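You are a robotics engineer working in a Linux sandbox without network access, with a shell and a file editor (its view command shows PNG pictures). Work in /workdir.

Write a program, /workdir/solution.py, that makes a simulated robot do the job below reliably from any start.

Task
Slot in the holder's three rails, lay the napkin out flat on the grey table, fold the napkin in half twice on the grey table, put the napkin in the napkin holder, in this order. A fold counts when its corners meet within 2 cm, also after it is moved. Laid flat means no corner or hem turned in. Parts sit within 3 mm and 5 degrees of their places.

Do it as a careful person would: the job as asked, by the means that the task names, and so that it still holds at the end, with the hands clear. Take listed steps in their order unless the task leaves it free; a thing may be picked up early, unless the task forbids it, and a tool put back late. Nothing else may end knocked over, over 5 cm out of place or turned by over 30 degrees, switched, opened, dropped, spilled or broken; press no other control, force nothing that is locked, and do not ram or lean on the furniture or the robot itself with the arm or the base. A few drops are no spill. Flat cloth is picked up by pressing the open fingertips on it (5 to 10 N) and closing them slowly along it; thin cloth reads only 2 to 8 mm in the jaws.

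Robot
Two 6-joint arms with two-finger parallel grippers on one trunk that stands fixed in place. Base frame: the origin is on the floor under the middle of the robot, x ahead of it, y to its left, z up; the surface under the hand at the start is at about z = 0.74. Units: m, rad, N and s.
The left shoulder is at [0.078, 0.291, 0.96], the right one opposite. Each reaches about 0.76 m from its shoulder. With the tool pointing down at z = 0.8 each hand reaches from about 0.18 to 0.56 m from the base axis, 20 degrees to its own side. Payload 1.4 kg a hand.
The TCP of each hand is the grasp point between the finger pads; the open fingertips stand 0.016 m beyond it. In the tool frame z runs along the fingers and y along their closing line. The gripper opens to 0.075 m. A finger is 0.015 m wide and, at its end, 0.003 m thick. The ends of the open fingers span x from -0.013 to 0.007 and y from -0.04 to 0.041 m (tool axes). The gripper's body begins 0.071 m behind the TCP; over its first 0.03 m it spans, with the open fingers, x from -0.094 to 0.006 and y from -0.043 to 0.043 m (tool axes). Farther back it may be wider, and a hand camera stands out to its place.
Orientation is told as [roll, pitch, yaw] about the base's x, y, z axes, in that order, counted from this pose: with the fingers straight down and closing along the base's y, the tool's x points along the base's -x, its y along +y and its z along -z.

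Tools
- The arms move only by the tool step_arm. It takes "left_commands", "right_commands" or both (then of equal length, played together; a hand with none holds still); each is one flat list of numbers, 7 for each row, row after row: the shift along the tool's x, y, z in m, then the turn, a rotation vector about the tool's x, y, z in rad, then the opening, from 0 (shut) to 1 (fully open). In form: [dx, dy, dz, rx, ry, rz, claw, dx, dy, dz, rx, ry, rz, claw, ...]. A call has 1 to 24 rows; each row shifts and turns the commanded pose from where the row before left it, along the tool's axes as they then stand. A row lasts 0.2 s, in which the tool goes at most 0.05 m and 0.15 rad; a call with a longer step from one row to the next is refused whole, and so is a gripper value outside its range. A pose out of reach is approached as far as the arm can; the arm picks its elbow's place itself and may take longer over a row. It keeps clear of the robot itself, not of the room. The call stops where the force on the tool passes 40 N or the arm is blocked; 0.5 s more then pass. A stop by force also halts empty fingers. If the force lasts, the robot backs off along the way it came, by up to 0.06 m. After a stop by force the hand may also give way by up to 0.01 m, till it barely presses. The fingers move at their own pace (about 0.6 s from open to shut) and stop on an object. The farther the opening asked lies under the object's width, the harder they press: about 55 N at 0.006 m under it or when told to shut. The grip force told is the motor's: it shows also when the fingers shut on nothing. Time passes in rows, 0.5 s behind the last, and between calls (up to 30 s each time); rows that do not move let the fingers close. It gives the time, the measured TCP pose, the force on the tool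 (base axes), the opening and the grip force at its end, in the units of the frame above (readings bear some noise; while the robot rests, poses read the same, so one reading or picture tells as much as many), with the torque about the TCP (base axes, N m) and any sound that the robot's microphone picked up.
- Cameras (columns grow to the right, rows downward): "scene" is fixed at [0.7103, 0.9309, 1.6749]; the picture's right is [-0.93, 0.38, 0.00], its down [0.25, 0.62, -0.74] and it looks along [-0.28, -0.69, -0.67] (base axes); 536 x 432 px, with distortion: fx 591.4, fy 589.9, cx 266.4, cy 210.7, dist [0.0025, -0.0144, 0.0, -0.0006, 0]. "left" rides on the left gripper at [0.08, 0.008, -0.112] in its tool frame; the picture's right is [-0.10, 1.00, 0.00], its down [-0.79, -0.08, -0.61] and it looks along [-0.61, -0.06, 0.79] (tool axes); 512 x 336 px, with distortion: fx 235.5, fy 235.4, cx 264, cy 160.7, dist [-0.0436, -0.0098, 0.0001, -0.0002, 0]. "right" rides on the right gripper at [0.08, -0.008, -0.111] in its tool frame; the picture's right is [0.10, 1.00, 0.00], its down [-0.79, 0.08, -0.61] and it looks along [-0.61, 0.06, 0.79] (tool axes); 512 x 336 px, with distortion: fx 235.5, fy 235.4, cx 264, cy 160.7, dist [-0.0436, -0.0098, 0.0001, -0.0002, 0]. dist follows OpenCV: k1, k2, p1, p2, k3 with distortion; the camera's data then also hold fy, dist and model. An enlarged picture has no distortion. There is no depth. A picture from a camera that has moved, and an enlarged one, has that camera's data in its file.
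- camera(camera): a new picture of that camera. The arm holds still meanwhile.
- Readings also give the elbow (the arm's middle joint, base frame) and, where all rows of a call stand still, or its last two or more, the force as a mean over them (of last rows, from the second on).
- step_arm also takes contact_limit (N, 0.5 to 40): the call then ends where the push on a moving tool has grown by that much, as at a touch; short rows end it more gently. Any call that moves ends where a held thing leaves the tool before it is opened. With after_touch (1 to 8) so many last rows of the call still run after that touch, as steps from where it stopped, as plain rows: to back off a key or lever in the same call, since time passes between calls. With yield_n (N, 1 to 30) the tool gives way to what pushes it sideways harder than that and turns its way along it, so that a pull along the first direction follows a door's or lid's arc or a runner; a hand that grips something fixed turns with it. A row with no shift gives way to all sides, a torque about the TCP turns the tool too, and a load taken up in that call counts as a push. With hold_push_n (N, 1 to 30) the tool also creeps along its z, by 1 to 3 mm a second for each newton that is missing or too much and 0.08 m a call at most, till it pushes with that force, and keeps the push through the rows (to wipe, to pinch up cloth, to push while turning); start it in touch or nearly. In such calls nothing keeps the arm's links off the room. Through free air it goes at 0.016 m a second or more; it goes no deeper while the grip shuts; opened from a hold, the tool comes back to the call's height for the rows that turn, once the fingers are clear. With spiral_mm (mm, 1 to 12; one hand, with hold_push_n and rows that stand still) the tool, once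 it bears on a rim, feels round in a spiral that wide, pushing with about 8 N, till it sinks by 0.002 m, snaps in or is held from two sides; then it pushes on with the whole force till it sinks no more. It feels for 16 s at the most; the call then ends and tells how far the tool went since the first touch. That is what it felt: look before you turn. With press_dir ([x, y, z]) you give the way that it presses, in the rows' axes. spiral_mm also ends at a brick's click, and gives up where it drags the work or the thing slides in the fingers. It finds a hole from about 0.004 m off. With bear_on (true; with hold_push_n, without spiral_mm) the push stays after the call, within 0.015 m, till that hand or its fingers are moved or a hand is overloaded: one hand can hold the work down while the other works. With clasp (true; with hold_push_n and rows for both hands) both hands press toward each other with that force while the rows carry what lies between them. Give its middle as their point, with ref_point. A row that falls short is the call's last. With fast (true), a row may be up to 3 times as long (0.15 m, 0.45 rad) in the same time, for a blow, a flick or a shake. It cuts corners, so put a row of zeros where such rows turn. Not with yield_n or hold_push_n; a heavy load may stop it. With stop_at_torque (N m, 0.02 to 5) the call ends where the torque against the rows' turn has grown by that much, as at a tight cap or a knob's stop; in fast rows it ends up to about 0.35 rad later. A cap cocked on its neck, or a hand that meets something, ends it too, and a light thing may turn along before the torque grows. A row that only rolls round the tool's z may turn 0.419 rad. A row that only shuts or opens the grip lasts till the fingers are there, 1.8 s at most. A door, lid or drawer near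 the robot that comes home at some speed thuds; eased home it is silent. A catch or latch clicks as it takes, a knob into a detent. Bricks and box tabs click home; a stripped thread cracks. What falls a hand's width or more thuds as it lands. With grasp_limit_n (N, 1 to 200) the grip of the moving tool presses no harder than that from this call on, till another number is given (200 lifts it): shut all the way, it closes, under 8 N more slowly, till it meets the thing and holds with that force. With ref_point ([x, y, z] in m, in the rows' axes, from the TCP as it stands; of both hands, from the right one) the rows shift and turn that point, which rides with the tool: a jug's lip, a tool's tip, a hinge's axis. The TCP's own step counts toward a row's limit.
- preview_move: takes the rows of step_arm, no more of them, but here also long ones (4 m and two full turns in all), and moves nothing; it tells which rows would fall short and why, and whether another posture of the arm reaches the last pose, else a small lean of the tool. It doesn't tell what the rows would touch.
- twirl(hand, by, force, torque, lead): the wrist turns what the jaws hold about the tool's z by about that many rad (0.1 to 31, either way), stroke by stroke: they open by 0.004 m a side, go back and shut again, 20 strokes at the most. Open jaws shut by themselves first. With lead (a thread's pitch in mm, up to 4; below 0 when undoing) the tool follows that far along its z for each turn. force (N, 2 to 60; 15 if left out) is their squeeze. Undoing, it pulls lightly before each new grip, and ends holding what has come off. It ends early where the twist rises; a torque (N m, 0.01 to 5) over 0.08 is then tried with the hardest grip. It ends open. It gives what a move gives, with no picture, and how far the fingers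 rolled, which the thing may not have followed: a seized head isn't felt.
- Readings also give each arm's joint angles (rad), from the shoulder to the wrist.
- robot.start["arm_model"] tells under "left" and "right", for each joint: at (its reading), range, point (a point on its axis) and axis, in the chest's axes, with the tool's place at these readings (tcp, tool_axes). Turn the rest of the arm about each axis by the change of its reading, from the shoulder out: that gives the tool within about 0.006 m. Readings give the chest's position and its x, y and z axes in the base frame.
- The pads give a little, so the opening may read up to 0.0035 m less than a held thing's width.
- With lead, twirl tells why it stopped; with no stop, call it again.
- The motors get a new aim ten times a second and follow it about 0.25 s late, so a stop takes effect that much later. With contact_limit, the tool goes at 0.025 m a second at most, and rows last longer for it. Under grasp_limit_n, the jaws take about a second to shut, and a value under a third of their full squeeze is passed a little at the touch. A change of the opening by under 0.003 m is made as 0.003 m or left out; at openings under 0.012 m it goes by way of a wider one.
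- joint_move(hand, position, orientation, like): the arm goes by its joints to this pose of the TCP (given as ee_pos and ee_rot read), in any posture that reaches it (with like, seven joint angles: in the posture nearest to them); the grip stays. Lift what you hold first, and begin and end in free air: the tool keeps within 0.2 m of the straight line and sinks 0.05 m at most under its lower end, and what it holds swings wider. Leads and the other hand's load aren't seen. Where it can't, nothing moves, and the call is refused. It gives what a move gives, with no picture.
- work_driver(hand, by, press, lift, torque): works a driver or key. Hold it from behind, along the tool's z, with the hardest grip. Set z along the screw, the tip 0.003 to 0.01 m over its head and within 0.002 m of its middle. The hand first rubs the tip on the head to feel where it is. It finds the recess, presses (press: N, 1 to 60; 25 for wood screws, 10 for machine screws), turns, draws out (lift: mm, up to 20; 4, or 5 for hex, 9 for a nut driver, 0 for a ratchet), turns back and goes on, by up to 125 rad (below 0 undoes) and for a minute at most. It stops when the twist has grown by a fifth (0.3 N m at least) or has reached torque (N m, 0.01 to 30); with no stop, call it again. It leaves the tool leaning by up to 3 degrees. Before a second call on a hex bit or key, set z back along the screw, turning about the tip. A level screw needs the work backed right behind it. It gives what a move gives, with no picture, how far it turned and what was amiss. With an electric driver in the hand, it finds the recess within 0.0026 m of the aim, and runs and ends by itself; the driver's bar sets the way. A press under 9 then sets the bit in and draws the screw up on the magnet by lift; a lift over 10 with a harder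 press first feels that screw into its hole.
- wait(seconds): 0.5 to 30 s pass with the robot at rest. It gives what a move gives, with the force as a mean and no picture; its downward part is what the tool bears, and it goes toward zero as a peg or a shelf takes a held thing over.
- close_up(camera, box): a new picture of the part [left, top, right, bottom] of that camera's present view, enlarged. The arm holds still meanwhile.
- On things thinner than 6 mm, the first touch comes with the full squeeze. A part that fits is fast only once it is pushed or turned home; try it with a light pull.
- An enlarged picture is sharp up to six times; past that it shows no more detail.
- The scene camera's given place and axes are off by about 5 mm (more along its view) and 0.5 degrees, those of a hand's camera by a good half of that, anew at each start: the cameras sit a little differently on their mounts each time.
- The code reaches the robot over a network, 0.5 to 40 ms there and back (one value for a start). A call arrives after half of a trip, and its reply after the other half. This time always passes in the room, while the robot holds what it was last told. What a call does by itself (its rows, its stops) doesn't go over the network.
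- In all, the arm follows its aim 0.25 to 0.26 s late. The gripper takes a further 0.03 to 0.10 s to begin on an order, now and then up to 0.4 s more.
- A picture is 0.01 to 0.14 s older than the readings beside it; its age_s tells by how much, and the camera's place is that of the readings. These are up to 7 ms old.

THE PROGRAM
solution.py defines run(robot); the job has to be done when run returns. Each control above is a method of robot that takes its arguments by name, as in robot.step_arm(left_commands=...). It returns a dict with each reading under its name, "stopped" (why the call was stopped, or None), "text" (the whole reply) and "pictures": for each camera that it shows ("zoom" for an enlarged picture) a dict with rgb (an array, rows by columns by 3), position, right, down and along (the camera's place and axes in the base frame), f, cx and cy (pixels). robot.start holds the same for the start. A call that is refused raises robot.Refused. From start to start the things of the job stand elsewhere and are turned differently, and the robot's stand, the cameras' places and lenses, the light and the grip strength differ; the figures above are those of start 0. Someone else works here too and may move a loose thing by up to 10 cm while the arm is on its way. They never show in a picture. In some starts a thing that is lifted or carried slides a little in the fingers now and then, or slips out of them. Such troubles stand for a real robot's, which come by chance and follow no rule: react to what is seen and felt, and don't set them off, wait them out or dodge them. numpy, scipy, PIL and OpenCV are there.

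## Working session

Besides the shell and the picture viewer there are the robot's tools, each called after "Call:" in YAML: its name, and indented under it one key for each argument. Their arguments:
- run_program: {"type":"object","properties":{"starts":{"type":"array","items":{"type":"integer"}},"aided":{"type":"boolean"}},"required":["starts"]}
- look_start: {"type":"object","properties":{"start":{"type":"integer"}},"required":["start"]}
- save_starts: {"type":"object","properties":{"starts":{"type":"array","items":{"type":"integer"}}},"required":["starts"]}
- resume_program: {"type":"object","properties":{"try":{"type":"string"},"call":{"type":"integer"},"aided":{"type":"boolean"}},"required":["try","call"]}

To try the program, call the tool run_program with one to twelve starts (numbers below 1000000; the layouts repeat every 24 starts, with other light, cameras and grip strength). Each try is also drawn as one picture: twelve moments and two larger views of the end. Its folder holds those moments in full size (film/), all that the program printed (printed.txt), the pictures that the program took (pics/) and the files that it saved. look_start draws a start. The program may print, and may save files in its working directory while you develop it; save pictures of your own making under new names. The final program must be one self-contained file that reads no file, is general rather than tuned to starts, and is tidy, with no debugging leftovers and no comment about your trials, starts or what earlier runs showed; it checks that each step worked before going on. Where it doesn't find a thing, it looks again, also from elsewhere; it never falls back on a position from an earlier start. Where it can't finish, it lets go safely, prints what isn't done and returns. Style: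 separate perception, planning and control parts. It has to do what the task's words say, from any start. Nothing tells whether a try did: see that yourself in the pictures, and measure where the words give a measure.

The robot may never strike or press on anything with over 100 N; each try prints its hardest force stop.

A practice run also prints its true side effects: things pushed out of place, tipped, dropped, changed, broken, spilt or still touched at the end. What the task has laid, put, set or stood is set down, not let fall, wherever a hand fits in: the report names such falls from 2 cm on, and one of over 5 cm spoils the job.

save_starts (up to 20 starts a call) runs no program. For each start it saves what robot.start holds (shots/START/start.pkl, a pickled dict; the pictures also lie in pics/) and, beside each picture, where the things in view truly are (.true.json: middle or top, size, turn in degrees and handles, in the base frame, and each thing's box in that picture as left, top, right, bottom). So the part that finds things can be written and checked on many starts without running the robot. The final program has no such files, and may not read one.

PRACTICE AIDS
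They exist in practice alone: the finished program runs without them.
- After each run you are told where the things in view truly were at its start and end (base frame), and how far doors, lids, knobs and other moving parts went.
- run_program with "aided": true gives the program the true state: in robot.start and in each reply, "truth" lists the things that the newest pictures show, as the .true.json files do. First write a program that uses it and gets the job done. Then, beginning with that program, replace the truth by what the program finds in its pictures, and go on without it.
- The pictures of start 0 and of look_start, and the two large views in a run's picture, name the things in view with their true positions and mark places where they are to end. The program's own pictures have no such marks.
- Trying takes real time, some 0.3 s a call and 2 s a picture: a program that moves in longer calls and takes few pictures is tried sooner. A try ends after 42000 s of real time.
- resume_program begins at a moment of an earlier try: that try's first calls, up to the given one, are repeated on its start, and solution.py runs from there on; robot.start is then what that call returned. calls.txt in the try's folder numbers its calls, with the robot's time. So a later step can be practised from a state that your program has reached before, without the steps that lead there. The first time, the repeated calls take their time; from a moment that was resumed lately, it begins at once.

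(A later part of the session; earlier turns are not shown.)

```bash
cd /workdir && cat parts/p26* parts/p46* parts/p76*
```

```text
# =============================================================================
# Perception: the rails
# =============================================================================

def standing_score(layers, cell):
    """How well each point of a plan is the middle of a rail's gold top that runs along the rows."""
    brass, gold, _, seen = layers
    length, aside = round(RAIL_LENGTH / cell), round(0.01 / cell)
    ridge = np.clip((brass - np.maximum(np.roll(brass, aside, axis=1), np.roll(brass, -aside, axis=1))) / 0.25, 0, 1)
    ridge = np.where(seen > 0.99, ridge, 0.4).astype(np.float32)
    beyond = cv2.blur(ridge, (1, 7))
    score = cv2.blur(ridge, (1, length)) - 0.1 * sum(np.roll(beyond, side * (length // 2 + 6), axis=0) for side in (-1, 1))
    return score * (cv2.blur(gold * seen, (1, length)) > 0.1)


def lying_score(layers, cell):
    """The same for a rail on its side: a band of stones with a gold cap at each end."""
    _, gold, glitter, seen = layers
    band, cap = round(0.18 / cell), round(0.098 / cell)
    stones = cv2.erode(np.clip(glitter / 0.04, 0, 1) * (gold < 0.3), np.ones((1, 5), np.uint8)).astype(np.float32)
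    stones, caps = np.where(seen > 0.99, stones, 0.5), np.where(seen > 0.99, np.clip(cv2.blur(gold, (7, 1)) / 0.5, 0, 1), 0.4)
    return cv2.blur(stones, (1, band)) * np.sqrt(np.roll(caps, cap, axis=0) * np.roll(caps, -cap, axis=0))


def spot_rails(view, middle, floor, half=RAIL_HALF):
    """Rough poses of the rails that stand (or, with LYING_HALF, lie) on a floor, within 0.35 m of a point."""
    chart = Chart(middle - 0.35, middle + 0.35, 0.002)
    points = chart.points(floor + 2 * half[2])
    pixels = view.project(points)
    ahead = (points - view.pose.p) @ view.pose.R[:, 2] > 0.6 * np.linalg.norm(points - view.pose.p, axis=-1)
    known = ahead & view.shows(pixels, 2) & (view.sample(view.fingers, pixels) == 0)
    layers = np.dstack([view.sample(image, pixels) for image in (view.brass, view.gold, view.glitter)] + [known])
    peaks = []
    for degrees in range(0, 180, 2):
        turn = cv2.getRotationMatrix2D(tuple((np.array(chart.shape[::-1]) - 1) / 2), degrees, 1.0)
        turned = np.moveaxis(cv2.blur(cv2.warpAffine(layers, turn, chart.shape[::-1]), (3, 5)), -1, 0)
        score = (standing_score if half is RAIL_HALF else lying_score)(turned, chart.cell)
        back = cv2.invertAffineTransform(turn)
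        for row, column in np.argwhere((score > 0.55) & (score == cv2.dilate(score, np.ones((31, 7), np.uint8)))):
            centre = chart.point((back @ [column, row, 1.0])[::-1], floor + half[2])
            peaks.append((score[row, column], flat_pose(centre, heading(back[::-1, 1]))))
    rails = []
    for score, rail in sorted(peaks, key=lambda peak: -peak[0]):
        if not any((np.abs(other.inverse() @ rail.p)[:2] < [0.2, 1.8 * half[1]]).all() for other in rails):
            rails.append(rail)
            rail.score = score  #DEV
    return rails


def find_rail_ends(view, rail, half, reach):
    """How far the rail lies along its length from this pose, by those of its ends that show. None if neither does."""
    shifts = np.arange(-reach, reach, 0.0003)
    eye, found = (rail.inverse() @ view.pose.p)[0], []
    for end in (-1, 1):
        rise, shown = np.zeros(len(shifts)), np.ones(len(shifts), bool)
        for level in ((1, -1) if end * eye > half[0] + 0.012 else (1,)):
            edge = np.linspace(half * [end, -0.5, level], half * [end, 0.5, level], 5) + shifts[:, None, None] * [1, 0, 0]
            pixels = view.project(rail @ edge)
            inward = view.project(rail @ (edge - [end * 1e-3, 0, 0])) - pixels
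            inward /= np.linalg.norm(inward, axis=-1, keepdims=True)
            rise += np.max([sum(sign * view.sample(image, pixels + sign * step * inward).mean(axis=1)
                                for sign in (1, -1) for step in (1.0, 2.0, 3.0)) / 3
                            for image in (view.gold, 0.4 * view.brass)], axis=0)
            shown &= (view.shows(pixels, 4) & (view.sample(view.fingers, pixels) == 0)).all(axis=1)
        best = (rise * shown).argmax()
        if rise[best] > 0.14 and 2 < best < len(shifts) - 3 and shown[best - 3:best + 4].all():
            found.append((rise[best], shifts[best]))
    if len(found) == 2 and abs(found[0][1] - found[1][1]) < 0.008:
        return (found[0][1] + found[1][1]) / 2
    return max(found)[1] if found else None


def find_rail_edges(view, rail, half, reach):
    """Points on the long edges of a rail's top, the pixels found for them, their normals, which show and which count."""
    model = np.vstack([np.linspace(half * [-0.97, 0.92 * side, 1], half * [0.97, 0.92 * side, 1], 70) for side in (-1, 1)])
    toward = -np.sign(model) * [0, 1, 0] @ rail.R.T
    gold, brass = (find_steps(view, image, rail @ model, rail.R[:, 0], toward, reach, 0.1) for image in (view.gold, view.brass))
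    pixels = view.project(rail @ model)
    shown = view.shows(pixels, 4) & (view.sample(view.fingers, pixels) == 0)
    return model, np.where(gold[2][:, None], gold[0], brass[0]), gold[1], shown, shown & (gold[2] | brass[2])


def fit_rail(view, guess, slack, half=RAIL_HALF, reaches=(8, 4, 2)):
    """Refines a rail's pose on the edges of its top and on its ends. slack is in the rail's axes. None if it isn't there."""
    local, rail = view.placed(guess.inverse() @ view.pose), Pose()
    for reach in reaches:
        model, found, normal, shown, good = find_rail_edges(local, rail, half, reach)
        if good.sum() < 10:
            return None
        start = Pose([rail.p[0], 0.0, 0.0])
        rail, errors, _ = fit_edges(local, rail, model[good], found[good], normal[good], start, np.r_[1e-5, slack[1:]],
                                    start @ model[shown].mean(axis=0), max(0.25 * reach, 0.7))
        shift = find_rail_ends(local, rail, half, 2 * slack[0])
        if shift is None:
            return None
        rail = rail.shifted(shift * rail.R[:, 0])
    DEBUG['rail'] = (found[good], errors, (np.abs(errors) < 1.8).sum() / shown.sum())  #DEV
    return guess @ rail if (np.abs(errors) < 1.8).sum() > 0.55 * shown.sum() else None


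def rail_offsets(view, rail):
    """How far aside each half of a rail shows from this pose, in metres. nan for a half that doesn't show there."""
    model, found, normal, shown, good = find_rail_edges(view, rail, RAIL_HALF, 3)
    aside = (rail.inverse() @ view.on_level(found, (rail @ model)[0, 2]) - model)[:, 1]
    middles, both = aside.reshape(2, -1).mean(axis=0), good.reshape(2, -1).all(axis=0)
    both &= np.abs(np.subtract(*aside.reshape(2, -1))) < 0.004
    return np.array([np.median(middles[half][both[half]]) if both[half].sum() >= 10 else np.nan
                     for half in (slice(0, 35), slice(35, 70))])


# =============================================================================
# Planning: taking rails and slotting them in
# =============================================================================

SEATED_Z = BASE_TOP + RAIL_HEIGHT / 2
RAIL_GRIP = tip_pose([0.063, 0.0, 0.0], np.diag([1.0, -1.0, -1.0]))
LYING_GRIP = tip_pose([-0.02, 0.0, -0.003], RAIL_GRIP.R)


class Slot:
    """A rail's place in the holder. The hand holds the rail near its +x end and likes to tip its top toward side * y."""

    def __init__(self, name, point, yaw, side):
        self.name, self.place, self.side = name, flat_pose([*point, SEATED_Z], yaw), side
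        self.pearl = self.place @ [POST_AT, 0.0, PEARL_Z - SEATED_Z]

    def rail_at(self, roll, pitch, along, across, height):
        """A tilted rail, in the holder's axes. Its lowest corner lies so far from the slot's end, middle and mouth."""
        side, axes = np.sign(roll), rot([0.0, pitch, 0.0]) @ rot([-roll, 0.0, 0.0])
        corner = np.array([RAIL_HALF[0] + along, side * across, CHEEK_TOP - SEATED_Z + height])
        return self.place @ Pose(corner - axes @ (RAIL_HALF * [1, side, -1]), axes)

    def reached(self, arm, holder, hold, roll, height):
        pose = holder @ self.rail_at(roll, 0.0, 0.0, 0.0, height) @ hold
        return arm.chain.reaches(pose.shifted(0.004 * outward(arm, pose.p)))

    def entry_roll(self, arm, holder, hold):
        """How far, and to which side, the rail is tipped so that it finds the slot's mouth and the arm reaches."""
        rolls = [side * roll for roll in np.arange(0.2, 0.56, 0.02) for side in (self.side, -self.side)]
        return next((roll for roll in rolls if self.reached(arm, holder, hold, roll, 0.035)), 0.45 * self.side)


SLOTS = (Slot("far", (POST_AT, 0.0), np.pi / 2, 1), Slot("left", (0.0, POST_AT), np.pi, -1),
         Slot("right", (0.0, -POST_AT), np.pi, 1))


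def end_for_end(rail):
    return rail.turned(np.pi * rail.R[:, 2])


def can_work_at(arm, pose):
    solved = [arm.chain.solve(backed_off(pose, back)) for back in (0.0, 0.04)]
    return all(reached and arm.chain.off_stand(q) > 0.014 for q, reached in solved)


def rail_grasp(arm, rail, grip):
    """The rail's pose with +x on the camera's side, and the tool's pose in its axes. None if it is out of reach."""
    options = []
    for turned in (rail, end_for_end(rail)):
        for roll in (0.0, 0.1, -0.1, 0.2, -0.2, 0.3, -0.3, 0.38, -0.38, 0.5, -0.5):
            leaning = grip.turned([roll, 0.0, 0.0], grip @ FINGERTIP)
            if can_work_at(arm, turned @ leaning):
                options.append((4 * abs(roll) + 0.3 * abs(arm.chain.solve(turned @ leaning)[0][5]), turned, leaning))
                break
    return min(options, key=lambda option: option[0])[1:] if options else None


def bare_place(views, holder, arms):
    """A rail's pose on a bare patch of the table, where these arms can work. None if there is none."""
    patch = Chart((-0.115, -0.026), (0.115, 0.026), 0.004).points(0.0).reshape(-1, 3)
    things = [np.maximum(view.purple, view.gold) * ~view.fingers for view in views]
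    points = Chart((max(holder.p[0] - 0.26, 0.26), -0.15), (0.46, 0.3), 0.015).points(TABLE_Z + RAIL_HALF[2]).reshape(-1, 3)
    for point in sorted(points, key=lambda point: norm(point[:2] - [0.32, 0.04])):
        for yaw in (-np.pi / 2, np.pi / 2, np.pi):
            place = flat_pose(point, yaw)
            spread = place @ patch
            if (np.abs(holder.inverse() @ spread)[:, :2].max(axis=1).min() > BASE_HALF and spread[:, 0].min() > holder.p[0] - 0.29
                    and all(view.sample(thing, view.project(spread)).max() < 0.2 for view, thing in zip(views, things))
                    and can_work_at(arms[0], place @ RAIL_GRIP) and all(rail_grasp(arm, place, RAIL_GRIP) for arm in arms[1:])):
                return place
    return None


# =============================================================================
# The job: the rails
# =============================================================================

class RailFitter:
    """Takes the rails from the table with the left hand and slots them into the holder."""

    ON_TABLE = np.array([0.015, 0.01, 0.002, 0.005, 0.005, 0.05])
    IN_HAND = np.array([0.008, 0.002, 0.001, 0.003, 0.005, 0.005])
    HOLDER_NEAR = np.array([0.008, 0.008, 0.002, 0.008, 0.008, 0.015])
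    PITCH = 0.14

    def __init__(self, bench):
        self.bench, self.rig, self.arm = bench, bench.rig, bench.rig.left
        self.views = []

    def fit_all(self):
        for _ in range(12):
            empty, strays = self.inspect()
            if not empty:
                return
            if strays:
                self.set_aside(strays[0])
                continue
            rail, half = self.find_loose()
            if half is LYING_HALF:
                self.stand_up(rail)
            elif self.pick(rail, RAIL_GRIP, RAIL_HALF):
                self.insert(empty[0])
        raise Halt("the rails are not all slotted in")

    def inspect(self):
        """Looks at the holder. Gives the slots that hold no rail, and the rails that stand on it out of place."""
        DEV['tag'] = 'inspect'  #DEV
        view, seen = self.bench.look_at_holder(self.arm)
        offsets = [rail_offsets(view, seen @ slot.place) for slot in SLOTS]
        self.views = [view]
        self.bench.slotted = [slot.place for slot, aside in zip(SLOTS, offsets) if (np.abs(aside) < 0.003).all()]
        strays = [rail for rail in self.rails_in(view, TABLE_Z + 0.013, RAIL_HALF)
                  if np.abs(seen.inverse() @ rail.p)[:2].max() < BASE_HALF + 0.005]
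        log('INSPECT', (np.array(offsets) * 1000).round(1).tolist(), 'seated', len(self.bench.slotted), 'strays', len(strays), 'TRUE', rails_truth())  #DEV
        return [slot for slot in SLOTS if slot.place not in self.bench.slotted], strays

    def rails_in(self, view, floor, half):
        """The rails that show on this floor, other than those that are slotted in."""
        holder = self.bench.holder
        rails = [rail for rail in spot_rails(view, holder.p - [0.1, 0.0, 0.0], floor, half)
                 if not any(hidden_by(holder @ place, RAIL_HALF + 0.012, view.pose.p, rail.p[None] + half * UP)[0]
                            for place in self.bench.slotted)]
        return rails if half is LYING_HALF else [rail for rail in rails if fit_rail(view, rail, self.ON_TABLE) is not None]

    def find_loose(self):
        """A rail within reach, and its half sizes as it stands or lies. One that lies on the holder comes first."""
        bench, arm = self.bench, self.arm
        DEV['tag'] = 'rails'  #DEV
        for shift in ((-0.2, 0.06, 0.0), (-0.2, -0.1, 0.0), (-0.1, -0.22, 0.0), (0.02, -0.1, 0.0), (-0.12, 0.18, 0.0)):
            pose = view_pose(arm, bench.holder.p + shift, -np.pi / 2, 0.33, 0.45)
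            if pose is None:
                continue
            bench.travel({arm: pose}, JAW_TRAVEL)
            self.views.append(self.rig.look(arm.name))
            standing = [rail for rail in self.rails_in(self.views[-1], TABLE_Z, RAIL_HALF) if rail_grasp(arm, rail, RAIL_GRIP)]
            log('RAILS', [(r.p[:2].round(3).tolist(), round(np.degrees(r.yaw))) for r in standing])  #DEV
            if len(standing) + len(bench.slotted) < len(SLOTS):
                lying = [rail for view in self.views for rail in self.rails_in(view, TABLE_Z, LYING_HALF)
                         if rail_grasp(arm, rail, LYING_GRIP) and all(norm(rail.p - other.p) > 0.03 for other in standing)]
                log('LYING', [(r.p[:2].round(3).tolist(), round(np.degrees(r.yaw)), round(r.score, 2)) for r in lying])  #DEV
                if lying:
                    return lying[0], LYING_HALF
            if standing:
                return max(standing, key=lambda rail: rail.p[0]), RAIL_HALF
        raise Halt("a rail was not found")

    def grasp(self, arm, rail, grip, half):
        """Hovers over the rail, aims by sight and shuts the jaws on it. Tells whether they hold it."""
        rig = self.rig
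        self.bench.travel({arm: backed_off(rail @ grip, 0.08)}, 2 * half[1] + 0.016)
        for back in (0.025, 0.0):
            DEV['tag'] = 'aim'  #DEV
            seen = fit_rail(rig.look(arm.name), rail, self.ON_TABLE, half, (14, 6, 3))
            if seen is None:
                log('  aim: none', DEBUG.get('rail', [0] * 3)[2])  #DEV
                if back > 0:
                    return False
            else:
                local = rail.inverse() @ seen
                log('  aim', (local.p * 1000).round(1), f'{np.degrees(local.yaw):.1f}')  #DEV
                rail = rail @ flat_pose(at_height(local.p, 0.0), local.yaw)
            rig.go(arm, backed_off(rail @ grip, back), speed=0.02, settle=0.002)
        rig.move({arm: Way(opening=0.0)}, {arm: Way()})
        return arm.width > 1.2 * half[1]

    def pick(self, rail, grip, half):
        """Takes the rail and lifts it over the holder's posts. Tells whether the hand holds it."""
        arm = self.arm
        plan = rail_grasp(arm, rail, grip)
        if plan is None or not self.grasp(arm, *plan, half):
            return False
        self.rig.move({arm: Way(arm.goal.shifted(0.015 * UP))}, {arm: Way(arm.goal.shifted(0.062 * UP))}, speed=0.02)
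        if arm.width < 1.2 * half[1]: log('  LOST', arm.width)  #DEV
        return arm.width > 1.2 * half[1]

    def set_down(self, arm):
        """Stands the rail that the arm holds on a bare patch of the table."""
        rig = self.rig
        place = bare_place(self.views, self.bench.holder, [arm, self.arm])
        if place is None:
            raise Halt("there is no room to stand a rail on the table")
        log('SET DOWN', place.p, place.yaw)  #DEV
        self.bench.travel({arm: backed_off(place @ RAIL_GRIP, 0.07)})
        rig.move({arm: Way(backed_off(place @ RAIL_GRIP, 0.02))}, {arm: Way(backed_off(place @ RAIL_GRIP, -0.004), push=-2 * UP)},
                 speed=0.01, free=False)
        self.release(arm)

    def release(self, arm, opening=0.019):
        arm.stay()
        self.rig.move({arm: Way(opening=opening)}, {arm: Way()}, speed=0.008, free=False)
        self.rig.move({arm: Way(backed_off(arm.goal, 0.02))}, {arm: Way(backed_off(arm.goal, 0.07))}, speed=0.02)

    def set_aside(self, rail):
        if self.pick(rail, RAIL_GRIP, RAIL_HALF):
            self.set_down(self.arm)

    def stand_up(self, rail):
        """Takes a rail that lies on its side, and hands it to the right hand, which stands it upright."""
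        giver, taker = self.arm, self.rig.right
        if not self.pick(rail, LYING_GRIP, LYING_HALF):
            return
        self.bench.travel({giver: tip_pose([0.42, 0.03, TABLE_Z + 0.09], tool_axes(0.0, (0.0, -np.pi / 4)))}, settle=0.002)
        held = giver.pose @ LYING_GRIP.inverse()
        held = held.turned(-np.sign(held.R[2, 1]) * np.pi / 2 * held.R[:, 0])
        if giver.width > 0.015 and self.grasp(taker, held, RAIL_GRIP, RAIL_HALF):
            self.release(giver, 0.04)
            self.bench.rest([giver])
            self.set_down(taker)
        elif giver.width > 0.015:
            self.bench.rest([taker])
            self.set_down(giver)
        self.bench.rest([taker])

    def sight(self, slot, hold):
        """From close over the slot: the tool's pose in the held rail's axes, and the holder's pose or None."""
        bench, arm = self.bench, self.arm
        view = self.rig.look(arm.name)
        rail = fit_rail(view, arm.pose @ Pose([hold.p[0], *RAIL_GRIP.p[1:]], RAIL_GRIP.R).inverse(), self.IN_HAND)
        hold = hold if rail is None else rail.inverse() @ arm.pose
        rails = [arm.pose @ hold.inverse()] + [bench.holder @ place for place in bench.slotted]
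        seen, agree, _ = fit_holder(view, bench.holder, self.HOLDER_NEAR, (7, 4, 2), rails, [slot.pearl])
        log('  hold', 'not seen' if rail is None else ((hold.p - RAIL_GRIP.p) * 1000).round(1), f'w {arm.width} holder', slot.name, f'agree {agree}', (bench.holder.error_to(seen) * 1000).round(1)); rail_truth(rails[0], seen)  #DEV
        return hold, seen if agree >= 20 else None

    def insert(self, slot):
        """Brings the held rail's lowest edge into the slot's mouth, checks that, and lets it slide down."""
        bench, rig, arm = self.bench, self.rig, self.arm
        hold, holder, sighted = RAIL_GRIP, bench.holder, False
        roll = slot.entry_roll(arm, holder, hold)
        side = np.sign(roll)

        def way(*where, push=(0.0, 0.0, 0.0)):
            return {arm: Way(holder @ slot.rail_at(*where) @ hold, push=(holder @ slot.place).R @ (np.array(push) * [1, side, 1]))}

        for attempt in range(3):
            rig.move(way(roll, self.PITCH, -0.003, -0.0015, 0.036), speed=0.03 if attempt == 0 else 0.012)
            for height in (0.018, 0.016):
                DEV['tag'] = 'over'  #DEV
                if arm.width < 0.007:
                    log('  LOST', arm.width)  #DEV
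                    return
                hold, seen = self.sight(slot, hold)
                if seen is None and not sighted:
                    return self.set_down(arm)
                holder, sighted = seen or holder, True
                rig.move(way(roll, self.PITCH, -0.005, -0.0015, height), speed=0.012, settle=0.0013)
            rig.move(way(roll, self.PITCH, -0.005, -0.0015, -0.003), {arm: Way(push=-UP)},
                     way(roll, self.PITCH, 0.002, -0.0015, -0.003, push=(1.5, 0, 0)), speed=0.006, free=False)
            rig.move(way(roll, -0.005, 0.002, -0.0015, -0.004, push=(1.5, 0, -2)), speed=0.004, free=False)
            rig.move(way(roll, -0.015, 0.0, 0.007, -0.006, push=(0, 1.5, -3)), speed=0.003, free=False)
            DEV['tag'] = 'wedged'  #DEV
            hold, seen = self.sight(slot, hold)
            rail = ((seen or holder) @ slot.place).inverse() @ arm.pose @ hold.inverse()
            log('  STATE', slot.name, 'wedged', (rail.p * 1000).round(1), np.degrees(rotvec(rail.R)).round(1), rig.reply['left_wrist_force'], arm.width)  #DEV
            if abs(rail.p[1]) + RAIL_HALF[0] * abs(rail.yaw) < 0.0065 and rail.p[2] < 0.021 or attempt == 2:
                break
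            arm.stay()
            rig.go(arm, arm.goal.shifted(0.025 * UP), speed=0.01)
        if slot.reached(arm, holder, hold, 0.04 * side, -0.01):
            rig.move(way(0.02 * side, -0.01, 0.0, 0.006, -0.008, push=(0, 0, -4)),
                     way(0.02 * side, 0.0, 0.0, 0.006, -0.0195, push=(0, 0, -5)), speed=0.005, free=False)
        self.release(arm)
        bench.slotted.append(slot.place)
```

```bash
cd /workdir && cat parts/p22* parts/p24* parts/p40* parts/p42*
```

```text
# =============================================================================
# Perception: the holder
# =============================================================================

def spot_holder(view, near=None):
    """The holder's rough pose from its copper frame, and how well that shows."""
    low, high = ((0.1, -0.45), (0.9, 0.75)) if near is None else (near.p - 0.27, near.p + 0.27)
    chart = Chart(low, high, 0.004)
    copper = chart.draw(view, np.minimum(view.copper, 0.2) / 0.2, TABLE_Z + BASE_TOP)
    grid = np.moveaxis(np.indices((75, 75)), 0, -1) * chart.cell - 37 * chart.cell
    best = (-1.0, None)
    for yaw in np.radians(np.arange(-44, 45, 4)):
        ring = np.abs(grid @ rot(yaw * UP)[:2, :2]).max(axis=-1)
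        frame = (ring > MIRROR_HALF) & (ring < BASE_HALF)
        around = ~frame & (ring > MIRROR_HALF - 0.02) & (ring < BASE_HALF + 0.015)
        score = cv2.filter2D(copper, -1, (frame / frame.sum() - around / around.sum()).astype(np.float32),
                             borderType=cv2.BORDER_CONSTANT)
        index = np.unravel_index(score.argmax(), score.shape)
        if score[index] > best[0]:
            best = (float(score[index]), flat_pose(chart.point(index, TABLE_Z), yaw))
    return best[1], best[0]


def holder_edges(eye):
    """Points on the copper frame's edges as seen from eye (holder axes), their run and the copper's side."""
    points, along, toward = [], [], []
    for side in range(4):
        out, run = direction(side * np.pi / 2), direction((side + 1) * np.pi / 2)
        outer_z = 0.0022 if eye @ out > BASE_HALF else BASE_TOP - 0.0004
        grazing = eye[2] < 0.22 and 0 < eye @ out - BASE_HALF < 0.5 * eye[2]
        for half, z, sign in ((MIRROR_HALF, BASE_TOP, 1), (BASE_HALF - 0.0002, outer_z, -1))[:1 if grazing else 2]:
            for s in np.linspace(-0.094, 0.094, 40):
                points.append(half * out + s * run + z * UP)
                along.append(run)
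                toward.append(sign * out)
    return np.array(points), np.array(along), np.array(toward)


def hidden_by(box, half, eye, points):
    """Which points lie behind a box (pose of its middle, half sizes) as seen from the eye."""
    start = box.inverse() @ eye
    rays = box.inverse() @ points - start
    rays[np.abs(rays) < 1e-9] = 1e-9
    a, b = (-np.asarray(half) - start) / rays, (np.asarray(half) - start) / rays
    enter, leave = np.minimum(a, b).max(axis=1), np.maximum(a, b).min(axis=1)
    return (enter < leave) & (enter < 1) & (leave > 0)


def find_pearl(view, centre, reach):
    """The pixel of the white pearl whose middle should lie within reach of this point. None if it doesn't show."""
    sight = unit(centre - view.pose.p)
    one = unit(np.cross(sight, view.pose.R[:, 0]))
    cell, half = 0.0004, int((reach + 0.011) / 0.0004)
    grid = cell * (np.moveaxis(np.indices((2 * half + 1,) * 2), 0, -1) - half)
    points = centre + grid @ [one, np.cross(sight, one)]
    pixels = view.project(points)
    white = view.sample(view.light - 2 * np.abs(view.red - 0.03) - 2 * np.maximum(view.gold - 0.15, 0), pixels)
    radius = np.linalg.norm(grid, axis=-1)[half - 26:half + 27, half - 26:half + 27]
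    inside, around = (radius < PEARL_RADIUS - 0.0003), (radius > PEARL_RADIUS) & (radius < PEARL_RADIUS + 0.0018)
    mean, square = (cv2.filter2D(image, -1, (inside / inside.sum()).astype(np.float32)) for image in (white, white ** 2))
    score = mean - np.sqrt(np.maximum(square - mean ** 2, 0)) - cv2.filter2D(white, -1, (around / around.sum()).astype(np.float32))
    score[(np.linalg.norm(grid, axis=-1) > reach) | ~view.shows(pixels, 12)] = -1
    best = np.unravel_index(score.argmax(), score.shape)
    DEBUG['pearl'] = score[best]  #DEV
    return pixels[best] if score[best] > 0.2 else None


def fit_holder(view, guess, slack, reaches=(14, 7, 3, 2), rails=(), pearls=()):
    """Refines the holder's pose on the frame's edges, and on these pearls (holder axes), of which one must show.

    Gives it, the count of points that agree, and its covariance."""
    points, along, toward = holder_edges(guess.inverse() @ view.pose.p)
    clear = np.ones(len(points), bool)
    for pearl in PEARLS:
        clear &= ~hidden_by(guess @ Pose(at_height(pearl, 0.03)), (0.014, 0.014, 0.022), view.pose.p, guess @ points)
    for rail in rails:
        clear &= ~hidden_by(rail, RAIL_HALF + 0.002, view.pose.p, guess @ points)
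    points, along, toward = points[clear], along[clear], toward[clear]
    blocked = cv2.dilate((view.fingers | (view.purple > 0.12)).astype(np.uint8), np.ones((7, 7), np.uint8))
    copper, frame, anchor = view.copper, guess, (np.zeros((0, 3)), np.zeros((0, 2)), np.zeros((0, 2)))
    if len(pearls):
        pixels = [find_pearl(view, guess @ pearl, 0.018) for pearl in pearls]
        shown = [(pearl, pixel) for pearl, pixel in zip(pearls, pixels) if pixel is not None]
        if not shown:
            return guess, 0, None
        frame = guess.shifted(np.median([view.on_level(pixel, (guess @ pearl)[2]) - guess @ pearl for pearl, pixel in shown], axis=0))
        anchor = [np.repeat(column, 120 // len(shown), axis=0) for column in zip(*shown)] + [np.tile(np.eye(2), (60, 1))]
        DEBUG['pearls'] = shown  #DEV
    for reach in reaches:
        found, normal, good = find_steps(view, copper, frame @ points, along @ frame.R.T, toward @ frame.R.T,
                                         reach, 0.06)
        good &= view.sample(blocked, found) == 0
        if good.sum() < 15:
            return frame, 0, None
        rows = [np.vstack(parts) for parts in zip((points[good], found[good], normal[good]), anchor)]
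        frame, errors, spread = fit_edges(view, frame, *rows, guess, slack, view.pose.p, max(0.25 * reach, 0.7))
    DEBUG['holder'] = (rows[1], errors, rows[0])  #DEV
    return frame, int((np.abs(errors[:good.sum()]) < 0.8).sum()), spread


# =============================================================================
# Perception: where the hands truly are
# =============================================================================

def find_fingertips(views, predicted):
    """The pixels of the fingertips, in pictures of one hand camera with the same opening. None if they don't show."""
    light, tips = np.max([view.light for view in views], axis=0), []
    for u, v in np.round(predicted).astype(int):
        window = np.exp(cv2.resize(light[v - 16:v + 17, u - 16:u + 17], None, fx=4, fy=4, interpolation=cv2.INTER_CUBIC))
        finger, behind = np.percentile(window, 5), np.median(window[:20])
        labels = ndimage.label(window < (finger + min(behind, 1.0)) / 2)[0]
        if finger > 0.7 * behind or not labels[-1].any():
            return None
        rows, columns = np.nonzero(labels == np.bincount(labels[-1][labels[-1] > 0]).argmax())
        top = rows <= rows.min() + 8
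        if rows.min() == 0 or np.ptp(columns[top]) > 40:
            return None
        tips.append([u - 16.5 + (columns[top].mean() + 0.5) / 4, v - 16.5 + (rows.min() + 0.5) / 4])
    return np.array(tips)


class Calibration:
    """A Kalman filter over the holder's place and each arm's joint offsets and camera mount.

    The joints' readings are off by some degrees. Pictures of the holder tell by how much."""

    JOINT_NOISE = np.array([3, 3, 2, 4, 4, 5]) * 1e-3
    PIXEL_NOISE = 3.0

    def __init__(self, arms, holder):
        self.part = {arm: slice(3 + 12 * i, 15 + 12 * i) for i, arm in enumerate(arms)}
        self.state = np.r_[holder.p[:2], holder.yaw, np.zeros(24)]
        self.spread = np.diag(np.r_[0.03, 0.03, 0.1, np.tile([0.012] + [0.035] * 5 + [0.0025] * 3 + [0.004] * 3, 2)] ** 2)
        for arm in arms:
            slopes = np.zeros((3, len(self.state)))
            slopes[:, self.part[arm]][:, :6] = arm.chain.jacobian(arm.q)[1][:3]
            self.update(np.zeros(3), slopes, 0.008 ** 2 * np.eye(3))

    @property
    def holder(self):
        return flat_pose(at_height(self.state, TABLE_Z), self.state[2])

    def update(self, error, slopes, noise, gate=np.inf):
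        inverse = np.linalg.inv(slopes @ self.spread @ slopes.T + noise)
        log(f'  cal chi {error @ inverse @ error:.1f} err', (error * 1000).round(1))  #DEV
        if error @ inverse @ error > gate:
            return False
        gain = self.spread @ slopes.T @ inverse
        self.state = self.state + gain @ error
        self.spread = self.spread - gain @ slopes @ self.spread
        for arm, part in self.part.items():
            arm.calibrate(self.state[part][:6], self.state[part][6:])
        return True

    def forget_holder(self, holder):
        """Starts the holder's place anew, for it has been moved."""
        self.state[:3] = *holder.p[:2], holder.yaw
        self.spread[:3], self.spread[:, :3] = 0.0, 0.0
        self.spread[:3, :3] = np.diag(np.square([0.03, 0.03, 0.1]))

    def add_holder(self, arm, view, seen, spread):
        """Takes in the holder's pose as seen in a picture of that arm. Tells whether it agrees with the rest."""
        tool, joints = arm.chain.jacobian(arm.q, arm.mount.p)
        camera = tool @ arm.mount
        slopes = np.zeros((6, len(self.state)))
        slopes[:, self.part[arm]] = np.c_[joints, np.kron(np.eye(2), tool.R)]
        slopes[[0, 1, 5], [0, 1, 2]] = -1
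        slopes[:3, 2] = -np.cross(UP, camera.p - self.holder.p)
        noise = self.PIXEL_NOISE ** 2 * spread + joints @ np.diag(self.JOINT_NOISE ** 2) @ joints.T
        return self.update(camera.error_to(self.holder @ seen.inverse() @ view.pose), slopes, noise, gate=40)

    def add_touch(self, arm, height):
        """Takes in that the arm's fingertips stand at this height."""
        tool, joints = arm.chain.jacobian(arm.q, FINGERTIP)
        slopes = np.zeros((1, len(self.state)))
        slopes[0, self.part[arm]][:6] = joints[2]
        self.update(np.array([height - (tool @ FINGERTIP)[2]]), slopes, 0.002 ** 2 * np.eye(1), gate=20)

    def add_fingertips(self, arm, views):
        """Takes in where the open fingertips show in the arm's camera."""
        tips = np.array([[0.0055, side * (arm.width / 2 + 0.0027), FINGERTIP[2]] for side in (-1, 1)])

        def pixels(change):
            return views[0].placed(arm.mount.turned(change[3:]).shifted(change[:3])).project(tips).ravel()

        predicted = pixels(np.zeros(6))
        found = find_fingertips(views, predicted.reshape(2, 2))
        if found is not None:
            slopes = np.zeros((4, len(self.state)))
            slopes[:, self.part[arm]][:, 6:] = np.array([(pixels(1e-5 * axis) - predicted) / 1e-5 for axis in np.eye(6)]).T
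            self.update(found.ravel() - predicted, slopes, np.eye(4), gate=25)


# =============================================================================
# Planning: what the arms can reach
# =============================================================================

class Chain:
    """One arm's kinematics, from the robot's arm model. Works on the six joints that move."""

    MOVING = [0, 1, 3, 4, 5, 6]
    MARGIN = np.array([0.05, 0.06, 0.05, 0.05, 0.05, 0.08])
    LEAST_BEND = 0.25
    HAND = np.array([[-0.044, 0, -0.125, 0.036], [0.085, 0, -0.122, 0.018], [0.03, 0, -0.122, 0.018],
                     [-0.003, 0, -0.005, 0.022], [-0.012, 0, -0.045, 0.032]]
                    + [[x, y, -0.085, 0.024] for x in (-0.074, -0.016) for y in (-0.026, 0.026)])

    def __init__(self, model, chest):
        self.zero = np.array(model["at"])[self.MOVING]
        self.points = chest @ np.array(model["point"])[self.MOVING]
        self.axes = np.array([unit(a) for a in np.array(model["axis"])[self.MOVING]]) @ chest.R.T
        self.tool = chest @ Pose(model["tcp"], Rotation.from_matrix(np.array(model["tool_axes"]).T).as_matrix())
        self.low, self.high = (np.array(model["range"])[self.MOVING].T + [self.MARGIN, -self.MARGIN])
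        upper, fore = unit(self.points[2] - self.points[1]), unit(self.points[3] - self.points[2])
        self.low[2] = self.zero[2] - np.arccos(upper @ fore) + self.LEAST_BEND
        self.base = self.points[0]

    def frames(self, q):
        """The tool's pose, and each joint's axis and a point on it."""
        R, p, axes, points = np.eye(3), np.zeros(3), [], []
        for axis, point, angle in zip(self.axes, self.points, q - self.zero):
            axes.append(R @ axis)
            points.append(R @ point + p)
            R = R @ rot(axis * angle)
            p = points[-1] - R @ point
        return Pose(p, R) @ self.tool, np.array(axes), np.array(points)

    def forward(self, q):
        return self.frames(q)[0]

    def jacobian(self, q, point=(0.0, 0.0, 0.0)):
        """The tool's pose, and how the joints shift this point of it and turn it."""
        tool, axes, points = self.frames(q)
        return tool, np.vstack([np.cross(axes, tool @ point - points).T, axes.T])

    def body(self, q):
        """Balls that cover the arm, from the shoulder to the fingers and the camera: rows of x, y, z and radius."""
        tool, axes, joints = self.frames(q)
        links = np.vstack([np.linspace(joints[1], joints[2], 6), np.linspace(joints[2], joints[3], 7)[1:],
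                           joints[4] + 0.015 * axes[4], joints[5]])
        return np.vstack([np.c_[links, np.full(len(links), 0.038)], np.c_[tool @ self.HAND[:, :3], self.HAND[:, 3]]])

    def off_box(self, q, frame, half):
        """How far the hand keeps from a box, given by the pose of its middle and its half sizes."""
        balls = self.body(q)[9:]
        return float((np.linalg.norm(np.maximum(np.abs(frame.inverse() @ balls[:, :3]) - half, 0), axis=1) - balls[:, 3]).min())

    def off_stand(self, q):
        """How far the hand keeps from the robot's own stand: its shelf and its mast."""
        return min(self.off_box(q, Pose([0.0, 0.0, STAND_Z]), (STAND_FRONT, 1.0, STAND_HALF)),
                   self.off_box(q, Pose(), (0.035, 0.035, 2.0)))

    def offset_by(self, offsets):
        """This chain for joints that truly stand so much beyond their readings."""
        other = copy.copy(self)
        other.zero = self.zero - offsets
        return other

    def solve(self, pose, q=None):
        """The joint angles for a pose, and whether they reach it. If not, the fingertips' place comes before the axes."""
        watch()  #DEV
        tip = pose @ FINGERTIP
        if q is None:
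            side, out = self.axes[0, 2], heading(pose @ [-0.044, 0, -0.166] - self.base)
            roll = wrap(heading(pose.R[:, 1]) - np.pi / 2 - out)
            q = np.array([side * out, 0.5, 1.6, 0.8, np.pi / 2, -side * roll])
        q = np.clip(q, self.low, self.high)
        aim = pose.R
        for count in range(34):
            tool, slopes = self.jacobian(q, FINGERTIP)
            aim = tool.R if count == 28 else aim
            error = np.r_[tip - tool @ FINGERTIP, rotvec(aim @ tool.R.T)]
            if norm(error) < 1e-4:
                break
            weights = np.r_[[1.0] * 3, [0.1 if count < 4 else 0.03] * 3]
            slopes, pull, free = slopes * weights[:, None], error * weights, np.ones(6, bool)
            for _ in range(3):
                step = np.linalg.solve((slopes * free).T @ (slopes * free) + 5e-5 * np.eye(6), (slopes * free).T @ pull)
                stuck = (q <= self.low) & (step < 0) | (q >= self.high) & (step > 0)
                if not stuck.any():
                    break
                free &= ~stuck
            room = np.where(step > 0, self.high - q, q - self.low) + 1e-4
            step *= min(1.0, (np.minimum(room + (room < 2e-4), 0.4) / np.maximum(np.abs(step), 1e-9)).min())
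            q = np.clip(q + step * (0.5 if 10 < count < 28 else 1.0), self.low, self.high)
        return q, norm(error[:3]) < 1e-3 and norm(rotvec(pose.R @ tool.R.T)) < 4e-3

    def nearest(self, pose):
        """The reachable pose that is nearest to this one."""
        return self.forward(self.solve(pose)[0])

    def reaches(self, pose):
        return self.solve(pose)[1]


def tip_pose(tip, axes):
    """The tool's pose that has its fingertips at this point."""
    return Pose(np.asarray(tip, float) - axes @ FINGERTIP, axes)


def outward(arm, point):
    return direction(heading(np.asarray(point) - arm.chain.base))


def carry_pose(tip, yaw, lean=0.0):
    """The fingers leaning by so much about their closing line, away from the camera's side."""
    return tip_pose(tip, tool_axes(yaw, lean * direction(yaw)))


def arms_apart(joints):
    """The gap between two arms at these joint angles."""
    one, two = (arm.chain.body(q) for arm, q in joints.items())
    return float((np.linalg.norm(one[:, None, :3] - two[None, :, :3], axis=-1) - one[:, None, 3] - two[None, :, 3]).min())


def clearance(poses):
    return arms_apart({arm: arm.chain.solve(pose)[0] for arm, pose in poses.items()})


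def route_clearance(joints, stages):
    """The least gap between the arms, or one and the stand, on swings through stages of joint angles."""
    gaps = []
    for stage in stages:
        for part in np.linspace(0.1, 1, 10):
            now = {arm: q + part * (stage.get(arm, q) - q) for arm, q in joints.items()}
            gaps += [arms_apart(now)] + [arm.chain.off_stand(now[arm]) + 0.013 for arm in stage]
        joints = {**joints, **stage}
    return min(gaps)


def off_holder(arm, q, holder):
    return arm.chain.off_box(q, holder, (BASE_HALF, BASE_HALF, PEARL_Z + PEARL_RADIUS))


def pinch_pose(arm, point, yaw, swerve, holder, lean=0.0):
    """A reachable pose with both fingertips level at this point, turned from yaw by swerve at most, and its cost.

    It leans by lean or more, if it can."""
    turns = np.arange(-int(swerve / 0.13), int(swerve / 0.13) + 1) * 0.13
    out = outward(arm, point)
    for cost, turn, lean in sorted((abs(turn) + 0.8 * abs(part - lean), turn, part) for turn in turns
                                   for part in np.arange(-6, 7) * 0.1):
        pose = carry_pose(point, yaw + turn, lean)
        wrist = pose @ [-0.044, 0.0, -0.185] - arm.chain.base
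        if norm(wrist[:2]) < 0.545 and abs(wrap(yaw + turn - heading(wrist))) < 2.0:
            q, reached = arm.chain.solve(pose.shifted(0.008 * out))
            if reached and arm.chain.off_stand(q) > 0.022 and off_holder(arm, q, holder) > -0.008:
                return pose, cost
    return None, np.inf


def view_pose(arm, target, yaw, height, slant=0.31):
    """A reachable pose from which the arm's camera, about so high, sees the target clear of the fingers."""
    sight = unit([-0.3, 0.0, 0.95])
    for back in np.arange(0.0, 0.4, 0.03):
        for lift in (height, height - 0.03, height - 0.06):
            eye = target + lift * (UP - slant * direction(yaw)) - back * outward(arm, target)
            eye[0] = max(eye[0], NEAREST_X)
            axes = tool_axes(yaw)
            turn = np.cross(axes @ sight, unit(target - eye))
            axes = rot(unit(turn) * np.arcsin(norm(turn))) @ axes
            pose = Pose(eye - axes @ arm.mount.p, axes)
            q, reached = arm.chain.solve(pose)
            if reached and pose.p[0] > NEAREST_X and pose.p[2] > TABLE_Z + 0.1 and arm.chain.off_stand(q) > 0.02:
                return pose
    return None


def rest_pose(arm):
    return carry_pose([0.29, 0.42 * arm.side, 0.94], 0.0)


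def tool_yaw(pose):
    """The yaw that tool_axes takes for this pose, lean aside."""
    lean = np.cross(-UP, pose.R[:, 2])
    upright = rot(-unit(lean) * np.arccos(np.clip(-pose.R[2, 2], -1, 1))) @ pose.R
    return heading(-upright[:, 0])
```

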